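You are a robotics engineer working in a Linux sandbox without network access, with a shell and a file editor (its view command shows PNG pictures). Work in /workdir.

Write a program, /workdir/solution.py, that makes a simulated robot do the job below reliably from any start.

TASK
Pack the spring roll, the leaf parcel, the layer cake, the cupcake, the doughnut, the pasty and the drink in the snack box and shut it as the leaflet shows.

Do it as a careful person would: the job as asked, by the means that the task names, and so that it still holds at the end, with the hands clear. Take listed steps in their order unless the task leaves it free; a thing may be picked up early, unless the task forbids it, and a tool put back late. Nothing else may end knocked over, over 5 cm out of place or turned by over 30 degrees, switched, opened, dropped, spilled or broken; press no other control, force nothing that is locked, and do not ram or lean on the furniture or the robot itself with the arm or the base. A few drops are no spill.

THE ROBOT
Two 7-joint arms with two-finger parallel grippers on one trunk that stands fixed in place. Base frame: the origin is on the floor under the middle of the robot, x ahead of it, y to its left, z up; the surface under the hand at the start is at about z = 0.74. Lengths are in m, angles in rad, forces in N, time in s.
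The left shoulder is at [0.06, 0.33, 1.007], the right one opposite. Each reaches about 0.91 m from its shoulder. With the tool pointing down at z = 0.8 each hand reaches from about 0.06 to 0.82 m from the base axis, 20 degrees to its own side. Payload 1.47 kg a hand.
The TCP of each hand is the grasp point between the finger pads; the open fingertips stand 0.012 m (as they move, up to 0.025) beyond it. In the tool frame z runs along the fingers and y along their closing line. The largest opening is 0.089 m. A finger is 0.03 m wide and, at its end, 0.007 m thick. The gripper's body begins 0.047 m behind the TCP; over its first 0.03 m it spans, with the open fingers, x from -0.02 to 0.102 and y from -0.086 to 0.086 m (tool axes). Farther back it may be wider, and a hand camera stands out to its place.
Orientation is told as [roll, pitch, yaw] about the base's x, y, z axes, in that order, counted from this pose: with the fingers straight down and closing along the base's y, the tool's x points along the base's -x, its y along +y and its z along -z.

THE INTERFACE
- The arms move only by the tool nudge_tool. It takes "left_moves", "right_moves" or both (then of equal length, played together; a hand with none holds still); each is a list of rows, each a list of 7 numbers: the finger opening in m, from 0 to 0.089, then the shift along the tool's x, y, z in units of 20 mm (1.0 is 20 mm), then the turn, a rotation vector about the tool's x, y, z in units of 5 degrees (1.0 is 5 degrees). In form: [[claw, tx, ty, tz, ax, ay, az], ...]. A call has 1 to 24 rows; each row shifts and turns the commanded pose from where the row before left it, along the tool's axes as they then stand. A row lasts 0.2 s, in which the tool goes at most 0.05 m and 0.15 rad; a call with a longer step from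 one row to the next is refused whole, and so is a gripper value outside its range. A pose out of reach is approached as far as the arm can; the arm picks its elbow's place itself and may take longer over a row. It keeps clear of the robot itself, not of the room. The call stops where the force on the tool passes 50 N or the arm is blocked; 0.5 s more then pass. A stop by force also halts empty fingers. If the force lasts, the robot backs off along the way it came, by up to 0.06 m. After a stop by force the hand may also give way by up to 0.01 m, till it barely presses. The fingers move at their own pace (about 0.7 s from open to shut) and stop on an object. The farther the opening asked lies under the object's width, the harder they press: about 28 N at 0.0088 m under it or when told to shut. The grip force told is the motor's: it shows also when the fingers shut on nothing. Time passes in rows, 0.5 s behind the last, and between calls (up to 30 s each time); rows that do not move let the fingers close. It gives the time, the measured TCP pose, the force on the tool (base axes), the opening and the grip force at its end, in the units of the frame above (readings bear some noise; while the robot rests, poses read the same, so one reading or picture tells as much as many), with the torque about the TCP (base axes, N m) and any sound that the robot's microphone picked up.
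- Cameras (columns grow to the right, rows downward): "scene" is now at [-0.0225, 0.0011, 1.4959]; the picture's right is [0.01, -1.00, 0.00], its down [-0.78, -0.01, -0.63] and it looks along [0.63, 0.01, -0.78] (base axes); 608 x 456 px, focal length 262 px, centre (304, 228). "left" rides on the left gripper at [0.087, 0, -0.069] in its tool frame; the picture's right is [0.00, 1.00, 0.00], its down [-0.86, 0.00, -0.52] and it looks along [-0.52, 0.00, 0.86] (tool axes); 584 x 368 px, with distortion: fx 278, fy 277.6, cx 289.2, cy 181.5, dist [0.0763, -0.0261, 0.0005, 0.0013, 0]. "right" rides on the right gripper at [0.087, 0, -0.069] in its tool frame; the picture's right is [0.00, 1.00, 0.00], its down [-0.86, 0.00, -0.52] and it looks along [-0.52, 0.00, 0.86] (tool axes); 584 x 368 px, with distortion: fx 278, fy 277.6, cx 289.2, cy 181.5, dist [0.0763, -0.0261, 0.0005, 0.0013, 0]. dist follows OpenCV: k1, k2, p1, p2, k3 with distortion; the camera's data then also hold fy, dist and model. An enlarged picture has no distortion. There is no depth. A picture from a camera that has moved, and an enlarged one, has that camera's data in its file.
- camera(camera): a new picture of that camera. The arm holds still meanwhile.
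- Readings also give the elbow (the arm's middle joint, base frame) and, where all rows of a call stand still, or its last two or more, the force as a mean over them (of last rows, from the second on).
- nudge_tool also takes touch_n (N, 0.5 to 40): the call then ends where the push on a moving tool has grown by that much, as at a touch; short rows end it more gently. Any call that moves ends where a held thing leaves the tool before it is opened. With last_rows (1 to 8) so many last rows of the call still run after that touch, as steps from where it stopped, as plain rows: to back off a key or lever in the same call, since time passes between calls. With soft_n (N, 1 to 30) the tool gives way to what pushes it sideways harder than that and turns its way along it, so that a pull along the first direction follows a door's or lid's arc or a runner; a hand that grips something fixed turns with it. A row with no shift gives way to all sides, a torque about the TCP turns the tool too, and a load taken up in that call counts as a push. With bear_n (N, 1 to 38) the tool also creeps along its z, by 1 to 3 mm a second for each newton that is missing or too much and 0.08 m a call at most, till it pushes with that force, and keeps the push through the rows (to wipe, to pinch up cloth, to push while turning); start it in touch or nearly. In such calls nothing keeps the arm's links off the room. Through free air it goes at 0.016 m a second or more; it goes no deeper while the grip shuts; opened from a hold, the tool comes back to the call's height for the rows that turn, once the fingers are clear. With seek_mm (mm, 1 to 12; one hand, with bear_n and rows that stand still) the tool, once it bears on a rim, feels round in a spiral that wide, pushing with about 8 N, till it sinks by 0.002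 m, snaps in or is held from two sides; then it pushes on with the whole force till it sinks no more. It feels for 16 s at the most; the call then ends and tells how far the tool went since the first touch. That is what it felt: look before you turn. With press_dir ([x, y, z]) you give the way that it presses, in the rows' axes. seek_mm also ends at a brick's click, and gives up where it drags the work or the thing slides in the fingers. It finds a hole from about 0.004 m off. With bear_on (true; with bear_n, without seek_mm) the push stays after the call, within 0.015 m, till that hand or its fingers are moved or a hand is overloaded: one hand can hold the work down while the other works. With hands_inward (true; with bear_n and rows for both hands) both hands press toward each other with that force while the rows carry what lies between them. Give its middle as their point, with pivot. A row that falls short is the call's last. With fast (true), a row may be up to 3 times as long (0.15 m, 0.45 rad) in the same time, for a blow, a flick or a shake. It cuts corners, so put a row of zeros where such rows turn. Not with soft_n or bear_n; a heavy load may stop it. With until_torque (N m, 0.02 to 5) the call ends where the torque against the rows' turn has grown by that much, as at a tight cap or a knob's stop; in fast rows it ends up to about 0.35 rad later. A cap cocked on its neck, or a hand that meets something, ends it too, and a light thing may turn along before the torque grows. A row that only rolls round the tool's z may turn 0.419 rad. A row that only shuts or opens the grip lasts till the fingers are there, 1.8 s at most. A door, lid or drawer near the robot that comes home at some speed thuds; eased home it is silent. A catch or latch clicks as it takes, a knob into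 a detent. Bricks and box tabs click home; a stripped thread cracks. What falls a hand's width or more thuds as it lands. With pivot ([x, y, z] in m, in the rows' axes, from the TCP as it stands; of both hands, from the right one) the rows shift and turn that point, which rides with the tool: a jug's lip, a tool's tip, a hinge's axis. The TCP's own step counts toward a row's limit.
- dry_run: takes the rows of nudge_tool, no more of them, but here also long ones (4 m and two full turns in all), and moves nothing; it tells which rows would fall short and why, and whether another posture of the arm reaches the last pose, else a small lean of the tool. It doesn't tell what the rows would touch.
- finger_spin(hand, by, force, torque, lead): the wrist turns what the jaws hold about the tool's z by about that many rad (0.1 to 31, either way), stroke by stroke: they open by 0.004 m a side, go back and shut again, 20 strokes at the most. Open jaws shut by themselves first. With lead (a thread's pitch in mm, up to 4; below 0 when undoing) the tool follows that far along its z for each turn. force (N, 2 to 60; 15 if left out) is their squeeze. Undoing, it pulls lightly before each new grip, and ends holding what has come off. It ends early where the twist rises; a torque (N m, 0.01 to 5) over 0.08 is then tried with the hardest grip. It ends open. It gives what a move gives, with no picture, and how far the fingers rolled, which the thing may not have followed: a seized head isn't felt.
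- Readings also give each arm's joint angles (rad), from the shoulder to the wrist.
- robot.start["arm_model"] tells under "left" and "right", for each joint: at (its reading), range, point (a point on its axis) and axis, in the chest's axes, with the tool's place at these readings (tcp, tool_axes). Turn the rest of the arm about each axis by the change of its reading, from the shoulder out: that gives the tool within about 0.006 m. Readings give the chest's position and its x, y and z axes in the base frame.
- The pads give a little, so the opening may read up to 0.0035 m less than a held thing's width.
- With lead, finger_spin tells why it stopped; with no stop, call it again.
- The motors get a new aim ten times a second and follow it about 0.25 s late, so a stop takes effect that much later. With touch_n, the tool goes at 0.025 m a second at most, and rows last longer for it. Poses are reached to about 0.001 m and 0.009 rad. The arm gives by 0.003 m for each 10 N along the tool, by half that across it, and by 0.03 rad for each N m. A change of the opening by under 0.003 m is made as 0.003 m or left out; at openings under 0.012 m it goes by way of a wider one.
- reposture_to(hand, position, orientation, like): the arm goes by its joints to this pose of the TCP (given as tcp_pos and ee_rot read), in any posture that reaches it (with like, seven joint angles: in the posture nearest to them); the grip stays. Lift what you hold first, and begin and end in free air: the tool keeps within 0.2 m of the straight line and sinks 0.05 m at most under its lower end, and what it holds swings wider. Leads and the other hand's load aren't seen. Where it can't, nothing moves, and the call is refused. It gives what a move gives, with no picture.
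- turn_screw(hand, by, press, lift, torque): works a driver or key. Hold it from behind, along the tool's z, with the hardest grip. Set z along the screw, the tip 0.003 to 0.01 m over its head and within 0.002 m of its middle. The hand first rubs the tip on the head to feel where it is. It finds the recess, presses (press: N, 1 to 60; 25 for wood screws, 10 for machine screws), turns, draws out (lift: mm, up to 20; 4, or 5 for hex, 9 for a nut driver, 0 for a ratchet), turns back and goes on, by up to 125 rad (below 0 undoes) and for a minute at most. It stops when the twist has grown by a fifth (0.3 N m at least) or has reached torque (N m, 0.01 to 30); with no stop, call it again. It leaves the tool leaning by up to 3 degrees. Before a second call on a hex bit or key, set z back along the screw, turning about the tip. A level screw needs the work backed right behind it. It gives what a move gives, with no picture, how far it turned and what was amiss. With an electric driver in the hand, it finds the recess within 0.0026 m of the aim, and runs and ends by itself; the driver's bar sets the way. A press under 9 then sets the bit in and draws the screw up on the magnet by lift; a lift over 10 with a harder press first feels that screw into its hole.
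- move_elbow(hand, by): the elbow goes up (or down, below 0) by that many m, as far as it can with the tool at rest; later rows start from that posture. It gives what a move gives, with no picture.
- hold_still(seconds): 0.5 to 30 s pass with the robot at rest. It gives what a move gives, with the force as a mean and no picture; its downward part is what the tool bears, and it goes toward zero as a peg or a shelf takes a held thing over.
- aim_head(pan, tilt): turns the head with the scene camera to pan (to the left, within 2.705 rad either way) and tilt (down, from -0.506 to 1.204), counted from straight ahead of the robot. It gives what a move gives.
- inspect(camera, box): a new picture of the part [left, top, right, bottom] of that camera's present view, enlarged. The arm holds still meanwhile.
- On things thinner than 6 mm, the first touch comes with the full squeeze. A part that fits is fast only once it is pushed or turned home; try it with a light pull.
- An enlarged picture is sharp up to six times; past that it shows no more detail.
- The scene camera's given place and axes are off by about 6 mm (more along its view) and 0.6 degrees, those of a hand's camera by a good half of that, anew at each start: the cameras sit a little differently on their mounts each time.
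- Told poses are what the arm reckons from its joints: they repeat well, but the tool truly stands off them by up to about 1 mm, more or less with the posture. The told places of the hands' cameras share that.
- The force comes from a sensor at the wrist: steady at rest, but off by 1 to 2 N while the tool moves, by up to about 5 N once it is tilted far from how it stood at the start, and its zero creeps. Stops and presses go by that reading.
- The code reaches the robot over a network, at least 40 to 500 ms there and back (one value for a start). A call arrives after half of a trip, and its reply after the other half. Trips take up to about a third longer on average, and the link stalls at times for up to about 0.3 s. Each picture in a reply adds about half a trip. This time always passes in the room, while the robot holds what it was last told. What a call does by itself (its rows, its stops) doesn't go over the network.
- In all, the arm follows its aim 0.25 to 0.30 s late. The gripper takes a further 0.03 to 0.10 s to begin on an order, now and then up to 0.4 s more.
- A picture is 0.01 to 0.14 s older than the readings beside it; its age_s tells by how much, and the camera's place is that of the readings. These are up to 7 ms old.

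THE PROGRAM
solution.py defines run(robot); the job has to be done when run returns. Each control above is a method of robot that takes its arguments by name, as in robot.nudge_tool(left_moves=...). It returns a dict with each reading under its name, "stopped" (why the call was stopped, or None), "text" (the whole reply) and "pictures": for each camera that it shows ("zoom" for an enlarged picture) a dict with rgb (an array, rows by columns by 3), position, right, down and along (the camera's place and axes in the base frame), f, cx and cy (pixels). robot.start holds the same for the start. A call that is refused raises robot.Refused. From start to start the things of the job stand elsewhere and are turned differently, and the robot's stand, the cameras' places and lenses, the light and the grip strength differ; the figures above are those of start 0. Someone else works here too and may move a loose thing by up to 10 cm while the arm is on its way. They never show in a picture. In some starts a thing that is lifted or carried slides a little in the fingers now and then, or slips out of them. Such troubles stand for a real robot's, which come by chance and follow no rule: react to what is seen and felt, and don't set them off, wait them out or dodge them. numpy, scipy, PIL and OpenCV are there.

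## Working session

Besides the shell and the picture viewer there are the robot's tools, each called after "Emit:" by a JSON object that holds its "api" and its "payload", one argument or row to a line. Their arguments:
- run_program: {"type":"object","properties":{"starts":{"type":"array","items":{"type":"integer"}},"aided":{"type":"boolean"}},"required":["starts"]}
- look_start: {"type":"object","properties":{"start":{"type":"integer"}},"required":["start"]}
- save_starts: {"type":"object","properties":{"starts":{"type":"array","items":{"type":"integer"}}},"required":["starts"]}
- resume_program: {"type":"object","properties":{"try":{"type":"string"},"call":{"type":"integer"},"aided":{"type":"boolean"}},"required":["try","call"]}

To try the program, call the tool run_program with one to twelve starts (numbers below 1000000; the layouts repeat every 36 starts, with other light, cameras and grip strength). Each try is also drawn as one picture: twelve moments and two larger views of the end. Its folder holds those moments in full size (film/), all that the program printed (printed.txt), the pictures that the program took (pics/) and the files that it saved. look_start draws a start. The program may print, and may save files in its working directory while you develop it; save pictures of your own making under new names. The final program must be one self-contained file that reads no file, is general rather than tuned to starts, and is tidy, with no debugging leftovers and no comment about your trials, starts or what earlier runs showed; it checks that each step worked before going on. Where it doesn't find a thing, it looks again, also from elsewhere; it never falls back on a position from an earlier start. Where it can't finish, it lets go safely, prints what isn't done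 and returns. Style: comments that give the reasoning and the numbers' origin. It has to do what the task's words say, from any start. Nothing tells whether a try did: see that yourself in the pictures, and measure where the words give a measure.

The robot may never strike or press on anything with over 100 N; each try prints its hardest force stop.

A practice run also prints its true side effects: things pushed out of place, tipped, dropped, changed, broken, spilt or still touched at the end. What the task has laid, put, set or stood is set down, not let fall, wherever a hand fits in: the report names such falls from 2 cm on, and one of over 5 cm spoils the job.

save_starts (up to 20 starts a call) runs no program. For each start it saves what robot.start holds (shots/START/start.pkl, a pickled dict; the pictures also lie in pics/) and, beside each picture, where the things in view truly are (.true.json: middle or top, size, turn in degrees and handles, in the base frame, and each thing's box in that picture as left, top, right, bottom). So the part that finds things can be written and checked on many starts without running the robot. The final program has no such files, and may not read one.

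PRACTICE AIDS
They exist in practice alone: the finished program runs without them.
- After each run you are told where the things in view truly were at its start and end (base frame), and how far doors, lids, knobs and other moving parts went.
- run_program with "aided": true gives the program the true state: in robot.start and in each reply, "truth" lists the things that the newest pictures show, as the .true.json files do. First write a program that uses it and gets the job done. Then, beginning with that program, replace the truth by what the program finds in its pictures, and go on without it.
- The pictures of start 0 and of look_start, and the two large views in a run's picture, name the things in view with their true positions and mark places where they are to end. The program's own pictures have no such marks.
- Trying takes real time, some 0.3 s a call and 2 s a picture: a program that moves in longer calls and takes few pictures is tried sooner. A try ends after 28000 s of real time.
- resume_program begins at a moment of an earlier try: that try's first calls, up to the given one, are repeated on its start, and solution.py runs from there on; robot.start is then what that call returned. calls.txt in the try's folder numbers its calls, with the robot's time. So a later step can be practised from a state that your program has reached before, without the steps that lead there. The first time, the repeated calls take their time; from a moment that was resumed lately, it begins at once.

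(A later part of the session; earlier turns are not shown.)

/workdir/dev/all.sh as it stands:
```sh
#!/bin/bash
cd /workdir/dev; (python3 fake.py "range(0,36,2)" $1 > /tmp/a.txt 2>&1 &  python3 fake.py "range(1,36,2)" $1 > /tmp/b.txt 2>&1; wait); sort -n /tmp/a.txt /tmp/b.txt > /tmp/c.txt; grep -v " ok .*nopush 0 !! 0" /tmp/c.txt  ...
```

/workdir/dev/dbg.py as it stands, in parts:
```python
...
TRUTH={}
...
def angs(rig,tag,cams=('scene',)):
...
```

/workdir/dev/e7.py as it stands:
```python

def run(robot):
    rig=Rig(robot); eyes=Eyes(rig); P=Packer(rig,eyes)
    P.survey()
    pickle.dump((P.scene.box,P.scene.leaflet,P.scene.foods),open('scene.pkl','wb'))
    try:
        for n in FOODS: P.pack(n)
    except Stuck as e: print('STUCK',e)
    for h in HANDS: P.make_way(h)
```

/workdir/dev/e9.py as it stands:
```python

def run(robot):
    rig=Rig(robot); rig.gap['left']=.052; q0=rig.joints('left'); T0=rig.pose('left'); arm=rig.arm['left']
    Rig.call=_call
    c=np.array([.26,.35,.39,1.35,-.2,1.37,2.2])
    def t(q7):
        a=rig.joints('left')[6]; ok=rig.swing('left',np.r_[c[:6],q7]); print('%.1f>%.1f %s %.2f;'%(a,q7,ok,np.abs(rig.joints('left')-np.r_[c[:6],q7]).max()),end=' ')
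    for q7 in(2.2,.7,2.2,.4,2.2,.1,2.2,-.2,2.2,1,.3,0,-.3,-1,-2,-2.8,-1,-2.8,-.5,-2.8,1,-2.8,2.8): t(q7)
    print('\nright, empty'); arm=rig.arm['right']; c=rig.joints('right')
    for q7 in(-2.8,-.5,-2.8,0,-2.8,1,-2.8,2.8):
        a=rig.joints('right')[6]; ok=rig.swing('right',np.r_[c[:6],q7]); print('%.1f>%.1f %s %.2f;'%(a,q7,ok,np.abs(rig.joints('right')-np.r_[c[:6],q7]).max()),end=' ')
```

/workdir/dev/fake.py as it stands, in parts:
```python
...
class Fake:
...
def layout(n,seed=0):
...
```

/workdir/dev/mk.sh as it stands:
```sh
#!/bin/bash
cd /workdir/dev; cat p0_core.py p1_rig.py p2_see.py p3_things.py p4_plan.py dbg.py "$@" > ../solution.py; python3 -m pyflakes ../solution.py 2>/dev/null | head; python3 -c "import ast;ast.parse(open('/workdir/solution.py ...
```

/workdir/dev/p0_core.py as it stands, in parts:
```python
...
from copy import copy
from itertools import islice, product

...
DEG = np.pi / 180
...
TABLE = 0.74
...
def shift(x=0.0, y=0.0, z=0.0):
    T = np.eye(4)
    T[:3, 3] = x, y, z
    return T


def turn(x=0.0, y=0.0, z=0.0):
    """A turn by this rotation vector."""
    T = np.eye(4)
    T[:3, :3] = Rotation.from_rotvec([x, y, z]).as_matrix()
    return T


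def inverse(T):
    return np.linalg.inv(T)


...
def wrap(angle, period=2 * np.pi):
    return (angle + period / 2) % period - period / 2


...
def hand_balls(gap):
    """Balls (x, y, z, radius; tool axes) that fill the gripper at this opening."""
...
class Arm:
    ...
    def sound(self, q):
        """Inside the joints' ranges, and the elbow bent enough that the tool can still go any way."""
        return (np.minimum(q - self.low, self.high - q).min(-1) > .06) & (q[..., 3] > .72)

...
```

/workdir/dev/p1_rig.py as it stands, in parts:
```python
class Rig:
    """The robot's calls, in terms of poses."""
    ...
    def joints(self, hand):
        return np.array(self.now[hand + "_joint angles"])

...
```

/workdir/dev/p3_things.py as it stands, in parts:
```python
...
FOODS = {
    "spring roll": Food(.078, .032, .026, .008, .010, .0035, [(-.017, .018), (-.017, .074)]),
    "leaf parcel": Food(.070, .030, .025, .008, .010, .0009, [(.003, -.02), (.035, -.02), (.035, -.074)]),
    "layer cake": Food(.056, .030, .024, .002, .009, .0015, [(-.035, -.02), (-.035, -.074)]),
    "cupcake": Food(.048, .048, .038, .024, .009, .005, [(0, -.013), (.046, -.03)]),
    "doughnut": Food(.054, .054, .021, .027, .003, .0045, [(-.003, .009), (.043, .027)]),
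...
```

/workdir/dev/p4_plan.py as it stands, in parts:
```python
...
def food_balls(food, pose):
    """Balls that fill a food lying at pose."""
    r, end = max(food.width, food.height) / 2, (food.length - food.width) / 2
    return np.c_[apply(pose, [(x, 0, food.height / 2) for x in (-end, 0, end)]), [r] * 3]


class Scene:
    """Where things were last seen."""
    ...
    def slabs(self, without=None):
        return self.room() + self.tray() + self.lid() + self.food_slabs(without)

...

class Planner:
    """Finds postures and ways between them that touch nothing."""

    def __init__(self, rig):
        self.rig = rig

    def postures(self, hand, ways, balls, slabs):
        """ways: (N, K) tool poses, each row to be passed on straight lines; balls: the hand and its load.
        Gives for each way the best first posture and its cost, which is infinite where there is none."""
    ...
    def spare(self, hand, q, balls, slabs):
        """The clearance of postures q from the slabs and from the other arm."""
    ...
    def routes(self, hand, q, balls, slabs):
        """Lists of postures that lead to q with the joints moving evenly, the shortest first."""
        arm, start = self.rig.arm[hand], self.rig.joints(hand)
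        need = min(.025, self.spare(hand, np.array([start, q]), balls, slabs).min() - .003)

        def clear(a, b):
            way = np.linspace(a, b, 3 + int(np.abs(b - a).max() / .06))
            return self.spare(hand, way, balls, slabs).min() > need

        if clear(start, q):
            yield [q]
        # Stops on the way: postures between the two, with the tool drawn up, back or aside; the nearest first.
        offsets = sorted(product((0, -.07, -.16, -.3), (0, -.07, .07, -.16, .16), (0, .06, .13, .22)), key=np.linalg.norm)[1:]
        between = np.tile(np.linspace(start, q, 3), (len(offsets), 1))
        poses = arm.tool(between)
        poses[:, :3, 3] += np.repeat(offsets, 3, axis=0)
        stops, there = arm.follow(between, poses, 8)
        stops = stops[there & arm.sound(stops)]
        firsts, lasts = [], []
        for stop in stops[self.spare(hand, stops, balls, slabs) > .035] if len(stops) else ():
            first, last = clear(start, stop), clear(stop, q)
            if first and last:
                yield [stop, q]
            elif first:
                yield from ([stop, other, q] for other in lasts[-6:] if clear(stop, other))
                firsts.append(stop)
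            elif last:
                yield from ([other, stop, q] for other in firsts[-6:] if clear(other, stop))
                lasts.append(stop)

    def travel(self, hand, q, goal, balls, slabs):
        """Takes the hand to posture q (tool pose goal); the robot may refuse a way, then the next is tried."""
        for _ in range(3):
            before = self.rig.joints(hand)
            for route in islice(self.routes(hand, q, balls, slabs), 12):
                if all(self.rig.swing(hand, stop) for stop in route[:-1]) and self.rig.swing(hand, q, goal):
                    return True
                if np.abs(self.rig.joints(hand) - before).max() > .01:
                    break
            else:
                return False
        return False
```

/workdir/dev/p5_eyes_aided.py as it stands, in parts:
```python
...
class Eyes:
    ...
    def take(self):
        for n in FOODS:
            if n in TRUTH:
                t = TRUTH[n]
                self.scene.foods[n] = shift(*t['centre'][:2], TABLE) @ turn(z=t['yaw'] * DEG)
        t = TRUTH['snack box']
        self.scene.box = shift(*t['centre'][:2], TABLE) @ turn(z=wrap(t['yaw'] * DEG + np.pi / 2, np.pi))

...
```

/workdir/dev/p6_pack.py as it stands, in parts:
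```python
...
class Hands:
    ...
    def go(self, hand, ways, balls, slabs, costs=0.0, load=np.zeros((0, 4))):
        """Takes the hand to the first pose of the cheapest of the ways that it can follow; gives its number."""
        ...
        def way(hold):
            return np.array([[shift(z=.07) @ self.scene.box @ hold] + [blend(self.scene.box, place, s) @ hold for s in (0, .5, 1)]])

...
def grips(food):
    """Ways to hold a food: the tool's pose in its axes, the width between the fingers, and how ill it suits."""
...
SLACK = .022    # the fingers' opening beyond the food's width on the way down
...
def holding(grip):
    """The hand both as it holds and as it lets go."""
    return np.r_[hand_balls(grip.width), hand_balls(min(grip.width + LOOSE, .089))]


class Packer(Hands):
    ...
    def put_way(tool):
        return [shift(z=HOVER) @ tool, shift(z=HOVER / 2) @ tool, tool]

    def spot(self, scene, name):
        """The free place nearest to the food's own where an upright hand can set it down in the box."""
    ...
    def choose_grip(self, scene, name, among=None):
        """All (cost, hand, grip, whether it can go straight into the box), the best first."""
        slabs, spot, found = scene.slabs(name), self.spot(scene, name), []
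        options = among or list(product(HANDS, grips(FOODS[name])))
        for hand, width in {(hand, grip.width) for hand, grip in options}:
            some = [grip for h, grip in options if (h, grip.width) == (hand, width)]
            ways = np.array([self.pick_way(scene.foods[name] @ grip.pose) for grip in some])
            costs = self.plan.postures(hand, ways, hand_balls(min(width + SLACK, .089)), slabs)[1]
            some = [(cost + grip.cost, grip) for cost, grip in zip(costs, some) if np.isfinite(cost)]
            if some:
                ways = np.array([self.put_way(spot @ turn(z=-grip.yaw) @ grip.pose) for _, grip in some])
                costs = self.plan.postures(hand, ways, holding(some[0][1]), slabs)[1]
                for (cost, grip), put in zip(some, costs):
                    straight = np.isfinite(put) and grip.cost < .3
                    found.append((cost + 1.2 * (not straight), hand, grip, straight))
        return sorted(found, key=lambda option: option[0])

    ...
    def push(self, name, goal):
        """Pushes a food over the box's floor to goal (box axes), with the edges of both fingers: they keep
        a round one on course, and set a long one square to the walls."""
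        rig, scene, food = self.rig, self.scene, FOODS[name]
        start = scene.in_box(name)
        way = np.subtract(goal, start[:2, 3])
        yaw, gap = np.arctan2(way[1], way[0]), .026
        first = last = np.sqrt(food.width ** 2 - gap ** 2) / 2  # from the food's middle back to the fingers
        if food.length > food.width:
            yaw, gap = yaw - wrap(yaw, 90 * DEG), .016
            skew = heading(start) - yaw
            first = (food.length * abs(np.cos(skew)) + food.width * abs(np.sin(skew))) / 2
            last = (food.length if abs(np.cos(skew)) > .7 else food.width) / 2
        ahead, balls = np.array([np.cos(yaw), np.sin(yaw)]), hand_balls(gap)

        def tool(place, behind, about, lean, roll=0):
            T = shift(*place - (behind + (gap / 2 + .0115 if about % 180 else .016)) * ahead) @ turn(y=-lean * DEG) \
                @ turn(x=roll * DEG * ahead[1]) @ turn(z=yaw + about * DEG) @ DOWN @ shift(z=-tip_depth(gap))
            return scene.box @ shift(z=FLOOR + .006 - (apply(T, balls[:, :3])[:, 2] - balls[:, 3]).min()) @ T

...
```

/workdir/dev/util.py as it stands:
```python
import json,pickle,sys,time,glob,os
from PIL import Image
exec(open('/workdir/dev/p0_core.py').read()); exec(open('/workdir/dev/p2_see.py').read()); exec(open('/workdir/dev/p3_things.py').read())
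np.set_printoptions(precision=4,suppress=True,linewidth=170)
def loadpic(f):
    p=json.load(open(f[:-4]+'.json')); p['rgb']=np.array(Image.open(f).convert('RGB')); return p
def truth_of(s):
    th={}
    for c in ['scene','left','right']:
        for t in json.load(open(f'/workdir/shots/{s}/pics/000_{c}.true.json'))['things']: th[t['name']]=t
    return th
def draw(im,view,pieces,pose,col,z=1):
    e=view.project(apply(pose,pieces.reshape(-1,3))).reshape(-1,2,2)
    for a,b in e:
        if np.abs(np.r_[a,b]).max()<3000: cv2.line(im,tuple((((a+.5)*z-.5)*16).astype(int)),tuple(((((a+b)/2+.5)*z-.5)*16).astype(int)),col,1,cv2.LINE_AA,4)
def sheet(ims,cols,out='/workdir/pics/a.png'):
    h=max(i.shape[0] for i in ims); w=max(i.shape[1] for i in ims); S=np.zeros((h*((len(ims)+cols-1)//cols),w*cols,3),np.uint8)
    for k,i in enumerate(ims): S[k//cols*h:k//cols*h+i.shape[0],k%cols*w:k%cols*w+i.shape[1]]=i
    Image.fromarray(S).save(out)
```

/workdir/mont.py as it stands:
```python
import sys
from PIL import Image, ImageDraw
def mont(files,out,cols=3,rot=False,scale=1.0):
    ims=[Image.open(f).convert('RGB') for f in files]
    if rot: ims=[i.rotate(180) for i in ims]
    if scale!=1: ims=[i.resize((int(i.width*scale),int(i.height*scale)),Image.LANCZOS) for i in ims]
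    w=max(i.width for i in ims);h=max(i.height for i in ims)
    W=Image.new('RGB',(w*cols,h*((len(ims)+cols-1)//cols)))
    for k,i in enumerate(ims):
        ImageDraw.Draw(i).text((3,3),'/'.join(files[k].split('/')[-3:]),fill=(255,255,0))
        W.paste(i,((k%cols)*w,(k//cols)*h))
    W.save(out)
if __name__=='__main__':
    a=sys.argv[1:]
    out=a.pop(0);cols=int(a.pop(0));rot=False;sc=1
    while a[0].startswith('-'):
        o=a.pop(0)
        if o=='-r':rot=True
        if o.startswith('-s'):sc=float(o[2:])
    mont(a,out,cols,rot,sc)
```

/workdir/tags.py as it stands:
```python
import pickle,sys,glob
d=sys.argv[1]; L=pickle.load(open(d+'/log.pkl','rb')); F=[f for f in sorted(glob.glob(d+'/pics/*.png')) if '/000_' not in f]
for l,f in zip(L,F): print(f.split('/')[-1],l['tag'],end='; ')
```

```bash
cd /workdir/dev; python3 - <<'E'
s=open('p6_pack.py').read()
s=s.replace("""        yaw, gap = np.arctan2(way[1], way[0]), .026
""","""        course = np.arctan2(way[1], way[0])
        yaw, gap = course - wrap(course, 90 * DEG) * 2 / 3, .026
""").replace("yaw, gap = yaw - wrap(yaw, 90 * DEG), .016","yaw, gap = course - wrap(course, 90 * DEG), .016")
open('p6_pack.py','w').write(s)
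E
python3 fake.py "[13]" 0 1 | tail -12;  ./mk.sh p5_eyes_aided.py p6_pack.py e7.py
```

```text
   gap 43.0 w 43.0 [2.0];cupcake left 0.7 0.0 True
   gap 43.0 w 43.0 [2.0];   set [ 0.    -0.013] 120 tilt None box [0. 0.] 0.0 t 172
   pushed([ 0  0 12  0]) to [ 0.046 -0.03 ] [ 0.046 -0.03 ] 120 tilt None box [0. 0.] 0.0 t 183
doughnut left 1.1 0.2 True
   gap 49.5 w 49.5 [2.0];   set [-0.003  0.009] -15 tilt None box [0. 0.] 0.0 t 216
   pushed([0 0 0 0]) to [0.043 0.027] [0.043 0.027] -15 tilt None box [0. 0.] 0.0 t 227
pasty left 0.9 0.0 True
   gap 30.6 w 30.6 [2.0];   set [-0.026  0.019] -180 tilt None box [0. 0.] 0.0 t 253
drink left 0.4 0.0 True
   gap 52.0 w 52.0 [2.0];   set [-0.027 -0.029] -15 tilt None box [0. 0.] 0.0 t 285

13 ok t 285 calls 141 cpu 9 room 0 staged 1 nopush 0 !! 0
```

Emit:
{"api": "run_program", "payload": {
  "starts": [13],
  "aided": true
}}

```text
start 13: the program ran to its end; ended at 415 s after 319 calls; force stops 1, the hardest at 53 N; side effects: none; picture: runs/025_start13/film.png
truly, at the start (base frame, m): spring roll middle [0.371, -0.185, 0.753], turned 52.0 degrees; snack box inside top [0.559, -0.04, 0.742], turned -90.0 degrees; leaf parcel middle [0.332, -0.297, 0.752], turned -12.0 degrees; layer cake middle [0.569, -0.237, 0.752], turned -27.0 degrees; cupcake middle [0.602, 0.13, 0.759], turned -55.0 degrees; doughnut middle [0.708, 0.122, 0.751], turned -118.0 degrees; pasty middle [0.51, 0.17, 0.75], turned -20.0 degrees; drink middle [0.748, 0.289, 0.76], turned 67.0 degrees; snack box middle [0.555, -0.04, 0.741], turned -90.0 degrees; snack box tuck flap middle [0.629, -0.04, 0.988], turned to 0.0 degrees (shut 90.0, open 0.0); snack box right lid wing middle [0.629, -0.164, 0.886], turned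 to 0.0 degrees (shut 90.0, open 0.0); snack box right wall top middle [0.555, -0.144, 0.811], turned to 90.0 degrees (shut 90.0, open 0.0); snack box left lid wing middle [0.628, 0.085, 0.886], turned to 0.0 degrees (shut 90.0, open 0.0); snack box lid middle [0.629, -0.04, 0.883], turned to 0.0 degrees (shut 90.0, open 0.0); snack box right front ear middle [0.515, -0.143, 0.774], turned to 89.6 degrees (shut 90.0, open 0.0); snack box left wall top middle [0.555, 0.064, 0.811], turned to 90.0 degrees (shut 90.0, open 0.0)
truly, at the end (base frame, m): spring roll middle [0.559, -0.151, 0.758], turned 114.0 degrees; snack box inside top [0.554, -0.176, 0.742], turned -47.0 degrees; leaf parcel middle [0.617, -0.195, 0.754], turned 43.0 degrees; layer cake middle [0.567, -0.22, 0.754], turned 95.0 degrees; cupcake middle [0.601, -0.157, 0.761], turned 145.0 degrees; doughnut middle [0.513, -0.195, 0.753], turned -16.0 degrees; pasty middle [0.421, 0.1, 0.75], turned -30.0 degrees; drink middle [0.748, 0.289, 0.76], turned 67.0 degrees; snack box middle [0.551, -0.179, 0.741], turned -47.0 degrees; snack box front wall middle [0.495, -0.232, 0.775], turned to 83.5 degrees (shut 90.0, open 0.0); short teal divider middle [0.485, 0.455, 0.768], turned -90.0 degrees; snack box left front ear middle [0.449, -0.133, 0.778], turned to 89.4 degrees (shut 90.0, open 0.0); long white divider middle [0.525, 0.455, 0.768], turned -90.0 degrees; snack box left wall top middle [0.48, -0.102, 0.812], turned to 64.6 degrees (shut 90.0, open 0.0); snack box left inner wall middle [0.497, -0.12, 0.787], turned to 75.2 degrees (shut 90.0, open 0.0); divider rack middle [0.525, 0.455, 0.75], turned -90.0 degrees
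truly, parts that move: snack box tuck flap turns from 90 (shut) to 0 (open) degrees: 0 at the start, -1.1 to 1.1 on the way, -1.1 at the end; snack box right lid wing turns from 90 (shut) to 0 (open) degrees: 0 at the start, 0 to 0 on the way, 0 at the end; snack box right wall top turns from 90 (shut) to 0 (open) degrees: 90 at the start, 64.8 to 90 on the way, 65.8 at the end; snack box left lid wing turns from 90 (shut) to 0 (open) degrees: 0 at the start, 0 to 3.3 on the way, 3.3 at the end; snack box lid turns from 90 (shut) to 0 (open) degrees: 0 at the start, -1.5 to 62.6 on the way, -1.5 at the end; snack box right front ear turns from 90 (shut) to 0 (open) degrees: 89.6 at the start, 89.5 to 89.6 on the way, 89.5 at the end; snack box left wall top turns from 90 (shut) to 0 (open) degrees: 90 at the start, 62.1 to 90 on the way, 64.6 at the end; snack box right outer wall turns from 90 (shut) to 0 (open) degrees: 89.6 at the start, 89.6 to 89.6 on the way, 89.6 at the end
leaflet [ 0.152 -0.35 ] 9.6 0.32
spring roll right 0.7 0.0 True
   gap 28.5 w 28.8 [2.4];   set [-0.016  0.018] 0 tilt 0 box [0. 0.] 0.0 t 39
   pushed([270   0   0  12]) to [-0.017  0.074] [-0.018  0.074] 0 tilt 0 box [0. 0.] 0.0 t 48
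leaf parcel right 0.8 0.0 True
   gap 29.1 w 29.1 [1.3];   set [ 0.003 -0.021] 0 tilt 0 box [0. 0.] 0.0 t 68
   pushed([0 0 0 0]) to [ 0.035 -0.02 ] [ 0.033 -0.019] 0 tilt 0 box [0. 0.] 0.0 t 76
   pushed([ 0 32 32  0]) to [ 0.035 -0.074] [ 0.036 -0.074] 0 tilt 0 box [0. 0.] 0.0 t 88
layer cake right 0.9 0.1 True
   gap 28.5 w 28.8 [1.3];   set [-0.035 -0.02 ] 0 tilt 0 box [0. 0.] 0.0 t 113
   pushed([90  0  0 12]) to [-0.035 -0.074] [-0.035 -0.075] -1 tilt 0 box [0. 0.] 0.0 t 122
cupcake left 2.5 0.6 False
   !! t=137 stopped in row 1 (left hand): the held thing left the tool
   gap 43.0 w 44.0 [1.1];cupcake left 0.7 0.0 True
   gap 43.0 w 42.9 [2.2];   set [ 0.    -0.013] 121 tilt 0 box [0. 0.] 0.0 t 172
   pushed([ 0  0 12  0]) to [ 0.046 -0.03 ] [ 0.042 -0.03 ] 111 tilt 0 box [0. 0.] 0.0 t 181
doughnut left 1.1 0.2 True
   gap 49.5 w 48.8 [2.0];   !! t=212 stopped in row 5 (left hand): the force on the tool passed its limit at 53 N (the readings are from after the 
doughnut left 2.7 0.6 False
   gap 49.5 w 49.3 [1.2];  in hand [0.0003 0.     0.0004] 180 1.5
doughnut left 0.9 0.0 True
   gap 49.5 w 49.3 [2.1];  in hand [0.0002 0.0006 0.0005] 180 2.0
   set [-0.039  0.014] -59 tilt 180 box [-0.004 -0.139] 43.0 t 265
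  no push [0.036, -0.004, -0.004]
pasty left 2.1 0.0 False
   !! t=279 stopped in row 1 (left hand): the held thing left the tool
   gap 30.6 w 31.2 [2.8];pasty left 2.1 0.0 False
   gap 30.6 w 31.2 [3.1];pasty left 2.1 0.0 False
   !! t=314 stopped in row 1 (left hand): the held thing left the tool
   gap 30.6 w 31.7 [2.1];pasty left 2.1 0.0 False
   gap 30.6 w 31.2 [2.7];pasty left 2.1 0.0 False
   gap 30.6 w 31.2 [2.7];pasty left 2.1 0.0 False
   !! t=368 stopped in row 1 (left hand): the held thing left the tool
   gap 30.6 w 31.2 [1.8];pasty left 2.1 0.0 False
   gap 30.6 w 31.2 [2.5];pasty left 2.1 0.0 False
   gap 30.6 w 29.6 [22.5];   !! t=404 stopped in row 1 (left hand): the held thing left the tool
STUCK pasty
```

```bash
cd /workdir; awk '$2>186 && $2<222' runs/025_start13/calls.txt | tr '\n' ';'; python3 tags.py runs/025_start13 | tr ';' '\n' | grep -i -E "doughnut|cupcake" | tr '\n' ';'; ls runs/025_start13/film; cat runs/025_start13/printed.txt | grep 212
```

```text
129 190.8 s reposture_to;130 192.5 s reposture_to;131 192.7 s camera;132 194.7 s nudge_tool;133 194.9 s camera;134 196.1 s nudge_tool;135 197.6 s nudge_tool;136 198.8 s nudge_tool;137 200.1 s nudge_tool;138 200.3 s camera;139 203.2 s reposture_to;140 208.6 s reposture_to;141 210.3 s reposture_to;142 210.5 s camera;143 212.3 s nudge_tool;144 213.1 s nudge_tool;145 214.3 s nudge_tool;146 215.4 s nudge_tool;147 215.5 s camera;148 217.4 s nudge_tool; 107_left.png pre cupcake; 109_left.png at cupcake; 116_left.png held cupcake; 118_left.png over cupcake; 124_left.png put cupcake; 127_left.png pre cupcake; 129_left.png at cupcake; 135_left.png held cupcake; 139_left.png over cupcake; 144_left.png put cupcake; 151_left.png pushed cupcake; 157_left.png pre doughnut; 159_left.png at doughnut; 165_left.png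 held doughnut; 170_left.png over doughnut; 175_left.png put doughnut; 180_left.png pre doughnut; 182_left.png at doughnut; 187_left.png held doughnut; 189_left.png over doughnut; 195_left.png put doughnut; 198_left.png pre doughnut; 200_left.png at doughnut; 206_left.png held doughnut; 210_left.png over doughnut; 216_left.png put doughnut;00_0s.png
01_23s.png
02_50s.png
03_66s.png
04_92s.png
05_115s.png
06_148s.png
07_186s.png
08_235s.png
09_277s.png
10_342s.png
11_415s.png
   gap 49.5 w 48.8 [2.0];   !! t=212 stopped in row 5 (left hand): the force on the tool passed its limit at 53 N (the readings are from after the 
```

View /workdir/runs/025_start13/film.png

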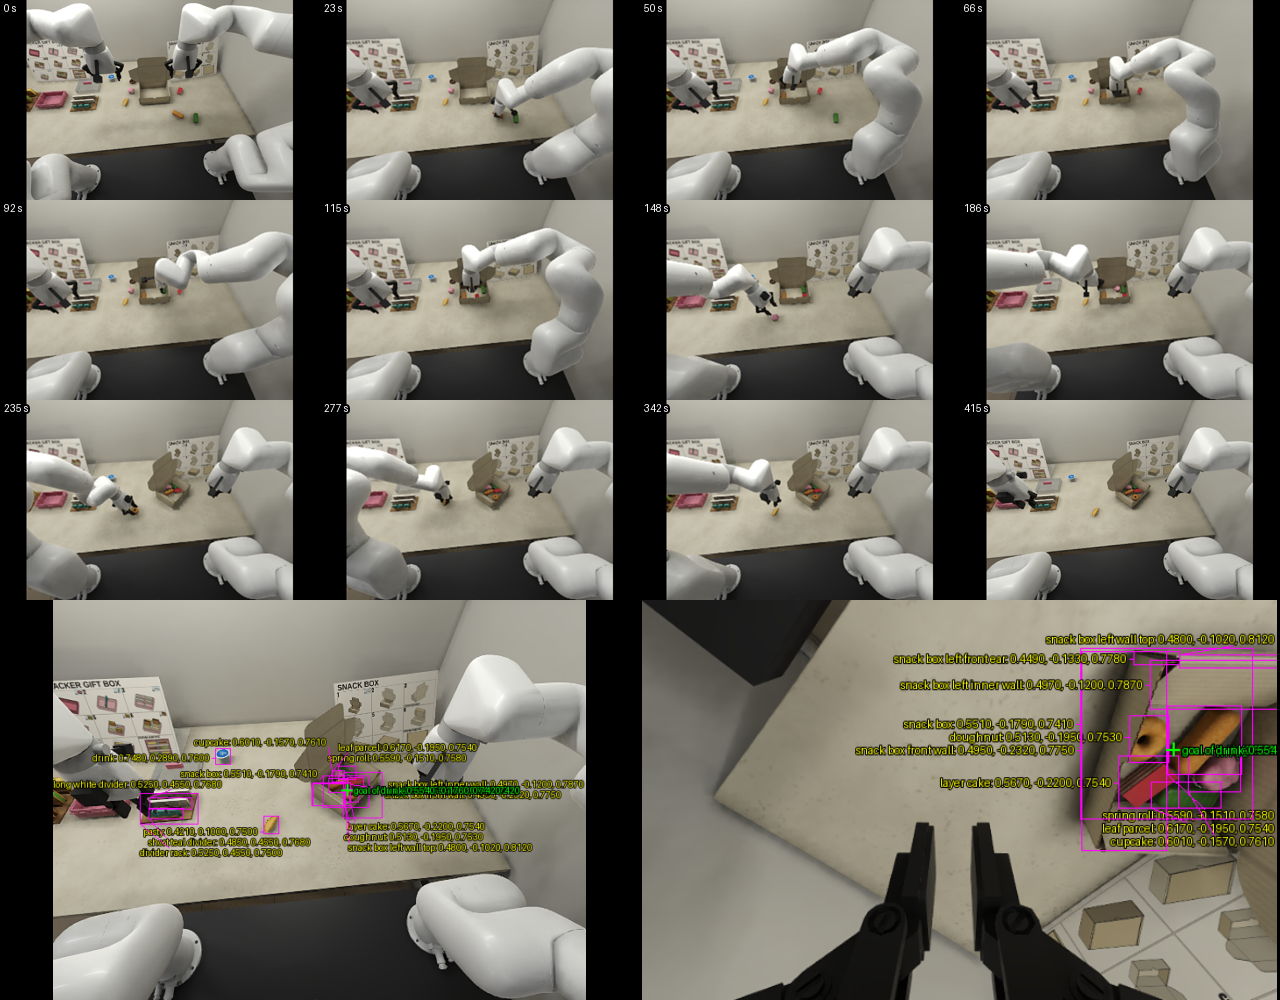

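```bash
cd /workdir/dev; cat > t9.py <<'E'
from fake import *
L=pickle.load(open('/workdir/runs/025_start13/log.pkl','rb'))
i=[k for k,l in enumerate(L) if l['tag']=='held doughnut'][0]
for l in L[i-2:i+3]:
    n=l['now']; print(l['tag'],n['t'],n['left_tcp_pos'],n['left_ee_rot'],n['left_joint angles'],l['truth']['snack box']['centre'],l['truth']['snack box']['yaw'],l['truth']['doughnut']['centre'])
R=Fake(13); rig=Rig(R); sc=layout(13); P=Planner(rig)
for k in ('spring roll','leaf parcel','layer cake','cupcake','doughnut'): del sc.foods[k]
rig.now={**rig.now,**L[i]['now']}; rig.gap=L[i]['gap']
q=np.array(L[i+1]['now']['left_joint angles'])
balls=np.r_[hand_balls(.05),[[0,0,.012,.027]]]
for r in islice(P.routes('left',q,balls,sc.slabs()),3):
    a=rig.joints('left')
    for b in r:
        W=np.linspace(a,b,12); print(b,'\n',P.spare('left',W,balls,sc.slabs()).round(3),'\n',rig.arm['left'].tool(W)[:,:3,3].T.round(2)); a=b
    print()
E
python3 t9.py; cd ../runs/025_start13/pics;  python3 /workdir/mont.py /workdir/pics/a.png 3 -s1 165_left.png 170_left.png 175_left.png
```

```text
pre doughnut 192.5 [0.7119, 0.1374, 0.8461] [-0.002, -0.176, -1.801] [0.244, 0.873, -0.021, 1.107, 0.208, 1.171, 1.491] [0.555, -0.04, 0.741] -90.0 [0.708, 0.122, 0.751]
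at doughnut 194.7 [0.7089, 0.124, 0.7675] [-0.002, -0.176, -1.801] [0.264, 0.976, -0.014, 1.155, 0.22, 1.018, 1.48] [0.555, -0.04, 0.741] -90.0 [0.708, 0.122, 0.751]
held doughnut 200.1 [0.7084, 0.1246, 0.8074] [0.0, -0.177, -1.801] [0.265, 0.913, -0.019, 1.148, 0.216, 1.086, 1.494] [0.555, -0.04, 0.741] -90.0 [0.708, 0.122, 0.79]
over doughnut 210.3 [0.5497, -0.0308, 0.8633] [-0.002, -0.176, 0.0] [0.335, 0.504, 0.384, 1.742, -0.4, 0.822, -2.22] [0.481, -0.148, 0.741] -57.0 [0.553, -0.031, 0.846]
put doughnut 215.4 [0.5514, -0.0294, 0.8642] [0.003, -0.175, -0.003] [0.321, 0.51, 0.4, 1.735, -0.41, 0.834, -2.22] [0.441, -0.137, 0.741] -94.0 [0.495, 0.031, 0.751]
[ 0.2015  0.4509 -0.0441  1.5295  0.2107  1.1814  1.4216] 
 [0.017 0.023 0.026 0.026 0.028 0.03  0.034 0.034 0.036 0.038 0.041 0.046] 
 [[0.71 0.7  0.7  0.7  0.69 0.68 0.68 0.67 0.66 0.66 0.65 0.64]
 [0.12 0.13 0.14 0.14 0.15 0.16 0.16 0.17 0.18 0.18 0.19 0.19]
 [0.81 0.82 0.83 0.85 0.86 0.87 0.88 0.9  0.91 0.92 0.93 0.94]]
[ 0.0261 -0.0743  0.4428  2.294  -0.0679  0.7561 -2.625 ] 
 [0.046 0.036 0.022 0.018 0.032 0.038 0.02  0.046 0.047 0.065 0.096 0.092] 
 [[0.64 0.63 0.61 0.6  0.59 0.57 0.56 0.54 0.53 0.51 0.5  0.48]
 [0.19 0.19 0.18 0.17 0.16 0.16 0.15 0.14 0.14 0.13 0.13 0.13]
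 [0.94 0.94 0.94 0.94 0.94 0.94 0.94 0.94 0.94 0.93 0.93 0.92]]
[ 0.335  0.504  0.384  1.742 -0.4    0.822 -2.22 ] 
 [0.092 0.084 0.076 0.07  0.064 0.06  0.056 0.049 0.044 0.039 0.034 0.031] 
 [[ 0.48  0.49  0.5   0.5   0.51  0.52  0.52  0.53  0.54  0.54  0.55  0.55]
 [ 0.13  0.11  0.1   0.08  0.07  0.06  0.04  0.03  0.01 -0.   -0.02 -0.03]
 [ 0.92  0.92  0.92  0.92  0.91  0.91  0.9   0.9   0.89  0.88  0.87  0.86]]

[ 0.0697  0.4935 -0.0612  1.6651  0.2343  1.0338  1.2321] 
 [0.017 0.032 0.04  0.044 0.047 0.054 0.062 0.063 0.063 0.059 0.057 0.055] 
 [[0.71 0.71 0.7  0.7  0.69 0.69 0.68 0.67 0.67 0.66 0.65 0.64]
 [0.12 0.14 0.16 0.17 0.19 0.2  0.22 0.23 0.24 0.26 0.27 0.28]
 [0.81 0.81 0.82 0.83 0.83 0.84 0.84 0.85 0.85 0.86 0.86 0.87]]
[ 0.0261 -0.0743  0.4428  2.294  -0.0679  0.7561 -2.625 ] 
 [0.055 0.062 0.065 0.039 0.052 0.039 0.04  0.052 0.037 0.06  0.096 0.092] 
 [[0.64 0.63 0.62 0.6  0.59 0.58 0.56 0.55 0.53 0.51 0.5  0.48]
 [0.28 0.27 0.25 0.23 0.22 0.2  0.18 0.17 0.16 0.15 0.14 0.13]
 [0.87 0.88 0.88 0.89 0.9  0.91 0.91 0.92 0.92 0.92 0.92 0.92]]
[ 0.335  0.504  0.384  1.742 -0.4    0.822 -2.22 ] 
 [0.092 0.084 0.076 0.07  0.064 0.06  0.056 0.049 0.044 0.039 0.034 0.031] 
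 [[ 0.48  0.49  0.5   0.5   0.51  0.52  0.52  0.53  0.54  0.54  0.55  0.55]
 [ 0.13  0.11  0.1   0.08  0.07  0.06  0.04  0.03  0.01 -0.   -0.02 -0.03]
 [ 0.92  0.92  0.92  0.92  0.91  0.91  0.9   0.9   0.89  0.88  0.87  0.86]]

[ 0.0301  0.4045  0.1911  1.5369 -0.0243  1.1738 -0.6373] 
 [0.017 0.032 0.026 0.02  0.025 0.038 0.036 0.029 0.025 0.036 0.046 0.058] 
 [[0.71 0.71 0.7  0.7  0.69 0.69 0.68 0.67 0.67 0.66 0.65 0.64]
 [0.12 0.13 0.14 0.15 0.16 0.16 0.17 0.18 0.19 0.19 0.2  0.21]
 [0.81 0.82 0.84 0.85 0.87 0.88 0.9  0.91 0.93 0.94 0.95 0.96]]
[ 0.0261 -0.0743  0.4428  2.294  -0.0679  0.7561 -2.625 ] 
 [0.058 0.051 0.04  0.03  0.03  0.027 0.035 0.045 0.056 0.08  0.099 0.092] 
 [[0.64 0.63 0.62 0.6  0.59 0.57 0.56 0.54 0.53 0.51 0.5  0.48]
 [0.21 0.2  0.19 0.18 0.17 0.16 0.15 0.14 0.14 0.13 0.13 0.13]
 [0.96 0.96 0.96 0.96 0.96 0.96 0.95 0.95 0.94 0.94 0.93 0.92]]
[ 0.335  0.504  0.384  1.742 -0.4    0.822 -2.22 ] 
 [0.092 0.084 0.076 0.07  0.064 0.06  0.056 0.049 0.044 0.039 0.034 0.031] 
 [[ 0.48  0.49  0.5   0.5   0.51  0.52  0.52  0.53  0.54  0.54  0.55  0.55]
 [ 0.13  0.11  0.1   0.08  0.07  0.06  0.04  0.03  0.01 -0.   -0.02 -0.03]
 [ 0.92  0.92  0.92  0.92  0.91  0.91  0.9   0.9   0.89  0.88  0.87  0.86]]
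```

View /workdir/pics/a.png

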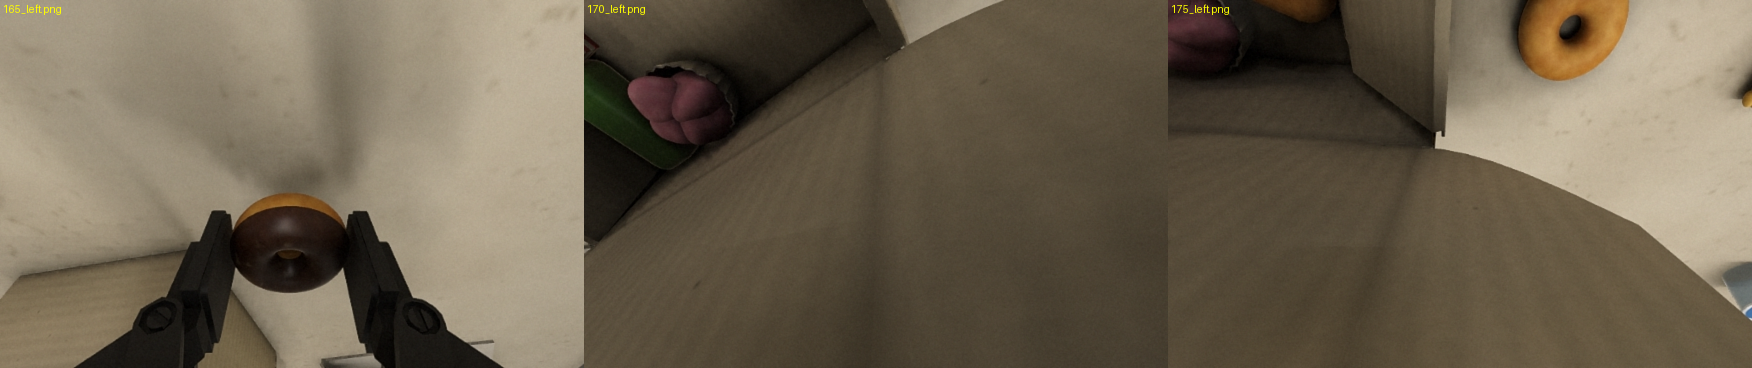

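```bash
cd /workdir/dev; python3 - <<'E'
import pickle,numpy as np
L=pickle.load(open('/workdir/runs/025_start13/log.pkl','rb')); l=[l for l in L if l['tag']=='held doughnut'][0]
box,leaf,foods=pickle.load(open('/workdir/runs/025_start13/scene.pkl','rb'))
open('e10.py','w').write('''
T0=%r
def run(robot):
    rig=Rig(robot); TRUTH.update(T0); rig.gap={'left':.0495,'right':%r}
    eyes=Eyes.__new__(Eyes); eyes.rig=rig; eyes.scene=Scene(shift(.555,-.04,TABLE)); eyes.take(); eyes.scene.leaflet=np.array(%r)
    P=Packer(rig,eyes); name='doughnut'; sc=P.scene
    grip=min(grips(FOODS[name]),key=lambda g:np.abs((sc.foods[name]@g.pose-rig.aim['left'])[:3,:3]).sum())
    sw=Rig.swing
    def swing(self,hand,q,*a):
        a0=self.joints(hand); r=sw(self,hand,q,*a); print(r,'from',a0,'to',q.round(3),'err',(self.joints(hand)-q).round(2),self.now['text'][:150]); angs(rig,'')
        return r
    Rig.swing=swing
    ways=np.array([P.put_way(P.spot(sc,name)@turn(z=-grip.yaw)@grip.pose)])
    P.go('left',ways,holding(grip),sc.slabs(name),0,food_balls(FOODS[name],inverse(grip.pose)))
'''%({k:v for k,v in l['truth'].items() if k in foods or k=='snack box'},float(l['gap']['right']),leaf.tolist()))
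E
./mk.sh p5_eyes_aided.py p6_pack.py e10.py
```

```text
(no output)
```

Emit:
{"api": "resume_program", "payload": {
  "try": "025_start13",
  "call": 138,
  "aided": true
}}

```text
start 13: the program ran to its end; ended at 211 s after 6 calls; force stops 0; side effects: snack box flap is still touched; snack doughnut is still touched; snack box lid is still touched; picture: runs/026_start13/film.png
truly, at the start (base frame, m): spring roll middle [0.371, -0.185, 0.753], turned 52.0 degrees; snack box inside top [0.559, -0.04, 0.742], turned -90.0 degrees; leaf parcel middle [0.332, -0.297, 0.752], turned -12.0 degrees; layer cake middle [0.569, -0.237, 0.752], turned -27.0 degrees; cupcake middle [0.602, 0.13, 0.759], turned -55.0 degrees; doughnut middle [0.708, 0.122, 0.751], turned -118.0 degrees; pasty middle [0.51, 0.17, 0.75], turned -20.0 degrees; drink middle [0.748, 0.289, 0.76], turned 67.0 degrees; snack box middle [0.555, -0.04, 0.741], turned -90.0 degrees; snack box tuck flap middle [0.629, -0.04, 0.988], turned to 0.0 degrees (shut 90.0, open 0.0); snack box right lid wing middle [0.629, -0.164, 0.886], turned to 0.0 degrees (shut 90.0, open 0.0); snack box right wall top middle [0.555, -0.144, 0.811], turned to 90.0 degrees (shut 90.0, open 0.0); snack box left lid wing middle [0.628, 0.085, 0.886], turned to 0.0 degrees (shut 90.0, open 0.0); snack box lid middle [0.629, -0.04, 0.883], turned to 0.0 degrees (shut 90.0, open 0.0); snack box right front ear middle [0.515, -0.143, 0.774], turned to 89.6 degrees (shut 90.0, open 0.0); snack box left wall top middle [0.555, 0.064, 0.811], turned to 90.0 degrees (shut 90.0, open 0.0)
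truly, at the end (base frame, m): spring roll middle [0.434, -0.083, 0.755], turned 33.0 degrees; snack box inside top [0.484, -0.146, 0.742], turned -57.0 degrees; leaf parcel middle [0.544, -0.182, 0.754], turned 24.0 degrees; layer cake middle [0.49, -0.217, 0.754], turned 28.0 degrees; cupcake middle [0.53, -0.14, 0.761], turned 144.0 degrees; doughnut middle [0.553, -0.031, 0.847], turned -15.0 degrees; pasty middle [0.51, 0.17, 0.75], turned -20.0 degrees; drink middle [0.748, 0.289, 0.76], turned 67.0 degrees; snack box middle [0.481, -0.148, 0.741], turned -57.0 degrees; snack box lid middle [0.537, -0.111, 0.883], turned to 2.9 degrees (shut 90.0, open 0.0); snack box left lid wing middle [0.469, -0.007, 0.886], turned to 0.0 degrees (shut 90.0, open 0.0); snack box back wall middle [0.542, -0.108, 0.776], turned to 91.1 degrees (shut 90.0, open 0.0); snack box left wall top middle [0.424, -0.061, 0.811], turned to 90.2 degrees (shut 90.0, open 0.0); snack box tuck flap middle [0.531, -0.116, 0.987], turned to 0.9 degrees (shut 90.0, open 0.0); snack box left outer wall middle [0.423, -0.059, 0.776], turned to 89.7 degrees (shut 90.0, open 0.0); snack box right lid wing middle [0.605, -0.216, 0.886], turned to -0.0 degrees (shut 90.0, open 0.0)
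truly, parts that move: snack box tuck flap turns from 90 (shut) to 0 (open) degrees: 0 at the start, 0 to 1.2 on the way, 0.9 at the end; snack box right lid wing turns from 90 (shut) to 0 (open) degrees: 0 at the start, 0 to 0 on the way, -0 at the end; snack box right wall top turns from 90 (shut) to 0 (open) degrees: 90 at the start, 89.9 to 90 on the way, 89.9 at the end; snack box left lid wing turns from 90 (shut) to 0 (open) degrees: 0 at the start, 0 to 0 on the way, 0 at the end; snack box lid turns from 90 (shut) to 0 (open) degrees: 0 at the start, 0 to 3 on the way, 2.9 at the end; snack box right front ear turns from 90 (shut) to 0 (open) degrees: 89.6 at the start, 89.6 to 89.6 on the way, 89.6 at the end; snack box left wall top turns from 90 (shut) to 0 (open) degrees: 90 at the start, 89.9 to 90.2 on the way, 90.2 at the end; snack box right outer wall turns from 90 (shut) to 0 (open) degrees: 89.6 at the start, 89.6 to 89.6 on the way, 89.6 at the end
True from [ 0.265  0.913 -0.019  1.148  0.216  1.086  1.494] to [ 0.201  0.451 -0.044  1.53   0.211  1.181  1.422] err [ 0. -0. -0.  0.  0.  0. -0.] t: 202.7
left_tcp_pos: [0.6382, 0.1943, 0.9377]
left_ee_rot: [0.0, -0.176, -1.8]
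left_force: [-0.1, 0.2, -0.6]
left_ft_torque: [-0.05, -0.01, -0.01]
l
 [lid 0.0] lid 0.0 flap 0.0 LW 0.0 RW None box [0.555, -0.04, 0.741] -90.0 0 F [-0.1, 0.2, -0.6] [0.2, 0.0, -0.4]
True from [ 0.206  0.45  -0.049  1.531  0.213  1.182  1.421] to [ 0.075 -0.072  0.395  2.291 -0.074  0.763 -2.62 ] err [ 0.04  0.   -0.04 -0.   -0.01  0.    0.01] t: 208.4
left_tcp_pos: [0.4792, 0.1286, 0.9243]
left_ee_rot: [0.003, -0.173, 0.0]
left_force: [-0.1, -0.7, -0.3]
left_ft_torque: [0.1, -0.02, 0.01]
le
 [lid 6.7] lid 1.0 flap 1.2 LW 0.0 RW None box [0.469, -0.083, 0.741] -53.0 0 F [-0.1, -0.7, -0.3] [0.0, 0.6, -0.4]
True from [ 0.113 -0.07   0.36   2.288 -0.084  0.766 -2.609] to [ 0.365  0.499  0.35   1.74  -0.375  0.823 -2.235] err [-0.03  0.01  0.03 -0.01 -0.02  0.01  0.01] t: 210.3
left_tcp_pos: [0.5498, -0.031, 0.8642]
left_ee_rot: [0.004, -0.171, -0.005]
left_force: [0.1, -0.3, 0.0]
left_ft_torque: [0.05, 0.03, -0.01]

 [lid 6.7] lid 3.0 flap 0.9 LW 0.0 RW None box [0.481, -0.148, 0.741] -57.0 0 F [0.1, -0.3, 0.0] [0.4, 0.4, -0.6]
```

```bash
cd /workdir/dev; python3 - <<'E'
s=open('p4_plan.py').read()
a=s.index("        need = min(.025, self.spare"); b=s.index("        if clear(start, q):")
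s=s[:a]+'''        balls = np.r_[balls, [[.094, 0, -.084, .03]]]  # the camera's corners, which may sweep round

        def clear(a, b):
            """A swing is less exact than rows: its margin grows from that of its ends, by a tenth of the way, to 0.04."""
            share = np.linspace(0, 1, 3 + int(np.abs(b - a).max() / .08))
            spare = self.spare(hand, a + share[:, None] * (b - a), balls, slabs)
            growth = .1 * np.linalg.norm((b - a) * LEVERS) * share
            return np.all(spare > np.minimum(np.minimum(spare[0] + growth, spare[-1] + growth[::-1]) - .004, .04))

'''+s[b:]
s=s.replace("self.spare(hand, stops, balls, slabs) > .035","self.spare(hand, stops, balls, slabs) > .045")
s=s.replace("class Planner:",'''LEVERS = np.array([.5, .5, .3, .4, .2, .2, .1])  # about how far the hand goes for a radian of each joint


class Planner:''')
open('p4_plan.py','w').write(s)
s=open('p6_pack.py').read()
s=s.replace('''            costs = self.plan.postures(hand, ways, hand_balls(min(width + SLACK, .089)), slabs)[1]
            some = [(cost + grip.cost, grip) for cost, grip in zip(costs, some) if np.isfinite(cost)]
            if some:
                ways = np.array([self.put_way(spot @ turn(z=-grip.yaw) @ grip.pose) for _, grip in some])
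                costs = self.plan.postures(hand, ways, holding(some[0][1]), slabs)[1]
                for (cost, grip), put in zip(some, costs):
                    straight = np.isfinite(put) and grip.cost < .3
                    found.append((cost + 1.2 * (not straight), hand, grip, straight))
''','''            picks = self.plan.postures(hand, ways, hand_balls(min(width + SLACK, .089)), slabs)
            some = [(q, cost + grip.cost, grip) for q, cost, grip in zip(*picks, some) if np.isfinite(cost)]
            if some:
                ways = np.array([self.put_way(spot @ turn(z=-grip.yaw) @ grip.pose) for *_, grip in some])
                for (q, cost, grip), end, put in zip(some, *self.plan.postures(hand, ways, holding(some[0][2]), slabs)):
                    straight = np.isfinite(put) and grip.cost < .3
                    found.append((cost + (.05 * np.abs(end - q).max() if straight else 1.3), hand, grip, straight))
''')
open('p6_pack.py','w').write(s)
E
time ./all.sh 0;  ./mk.sh p5_eyes_aided.py p6_pack.py e7.py
```

```text
0 STUCK nowhere to put leaf parcel [0.06, -0.3] t 108 calls 53 cpu 13 room 1 staged 2 nopush 0 !! 0
9 STUCK no route to cupcake [0.16, -0.1] t 155 calls 75 cpu 5 room 1 staged 0 nopush 0 !! 0
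10 STUCK no hand gets at the layer cake [0.27, -0.11] t 110 calls 54 cpu 3 room 1 staged 0 nopush 0 !! 0
12 STUCK nowhere to put cupcake [0.11, 0.23] t 212 calls 101 cpu 15 room 2 staged 1 nopush 0 !! 0
21 STUCK nowhere to put layer cake [0.04, -0.36] t 165 calls 78 cpu 12 room 1 staged 1 nopush 0 !! 0
24 STUCK pasty [0.17, -0.05] t 404 calls 200 cpu 17 room 2 staged 7 nopush 1 !! 0
32 STUCK no route to layer cake [0.17, -0.13] t 114 calls 56 cpu 6 room 1 staged 0 nopush 0 !! 0
35 STUCK no route to cupcake [0.17, -0.03] t 220 calls 109 cpu 22 room 3 staged 1 nopush 0 !! 0
28 ok; mean t 353.429 cpu 18.25 room 1.78571 staged 1.28571
real	5m22.873s
user	9m59.862s
sys	0m2.019s
```

```bash
cd /workdir/dev; python3 - <<'E'
s=open('p4_plan.py').read()
a=s.index("        stops = stops[there & arm.sound(stops)]"); b=s.index("    def travel(")
s=s[:a]+'''        stops = np.vstack([start, q, stops[there & arm.sound(stops)]])
        spare = self.spare(hand, stops, balls, slabs)
        spare[:2] = 1
        stops, tight = stops[spare > .02], 8 * np.maximum(.05 - spare[spare > .02], 0)
        length = np.linalg.norm((stops[:, None] - stops) * LEVERS, axis=-1) + .1
        queue, reached = [(0, 0, (0,))], set()
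        for _ in range(1200):  # A* over the stops, which tests a swing only when it's about to be taken
            while queue and queue[0][2][-1] in reached:
                heappop(queue)
            if not queue:
                return
            _, cost, route = heappop(queue)
            if route[1:] and (route == (0, 1) or not clear(*stops[list(route[-2:])])):
                continue
            if route[-1] == 1:
                yield stops[list(route[1:])]
                continue
            reached.add(route[-1])
            for stop, more in enumerate(cost + length[route[-1]] + tight):
                heappush(queue, (more + 1.5 * length[stop, 1] * (stop != 1), more, route + (stop,)))

'''+s[b:]
open('p4_plan.py','w').write(s)
s=open('p0_core.py').read()
s=s.replace("from itertools","from heapq import heappop, heappush\nfrom itertools")
open('p0_core.py','w').write(s)
E
(python3 fake.py "[0,9,12,21]" 0 > /tmp/a.txt &  python3 fake.py "[24,32,35,13]" 0 >/tmp/b.txt; wait); cat /tmp/a.txt /tmp/b.txt
```

```text
0 ok t 362 calls 173 cpu 18 room 1 staged 2 nopush 0 !! 0
9 STUCK no route to cupcake [0.16, -0.1] t 155 calls 75 cpu 6 room 1 staged 0 nopush 0 !! 0
12 STUCK nowhere to put cupcake [0.11, 0.23] t 212 calls 101 cpu 21 room 2 staged 1 nopush 0 !! 0
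21 ok t 375 calls 177 cpu 24 room 1 staged 2 nopush 0 !! 0
24 STUCK pasty [0.17, -0.05] t 395 calls 197 cpu 19 room 2 staged 7 nopush 1 !! 0
32 STUCK no route to layer cake [0.17, -0.13] t 111 calls 55 cpu 7 room 1 staged 0 nopush 0 !! 0
35 STUCK no route to cupcake [0.17, -0.03] t 223 calls 110 cpu 25 room 3 staged 1 nopush 0 !! 0
13 ok t 291 calls 143 cpu 8 room 0 staged 1 nopush 0 !! 0
```

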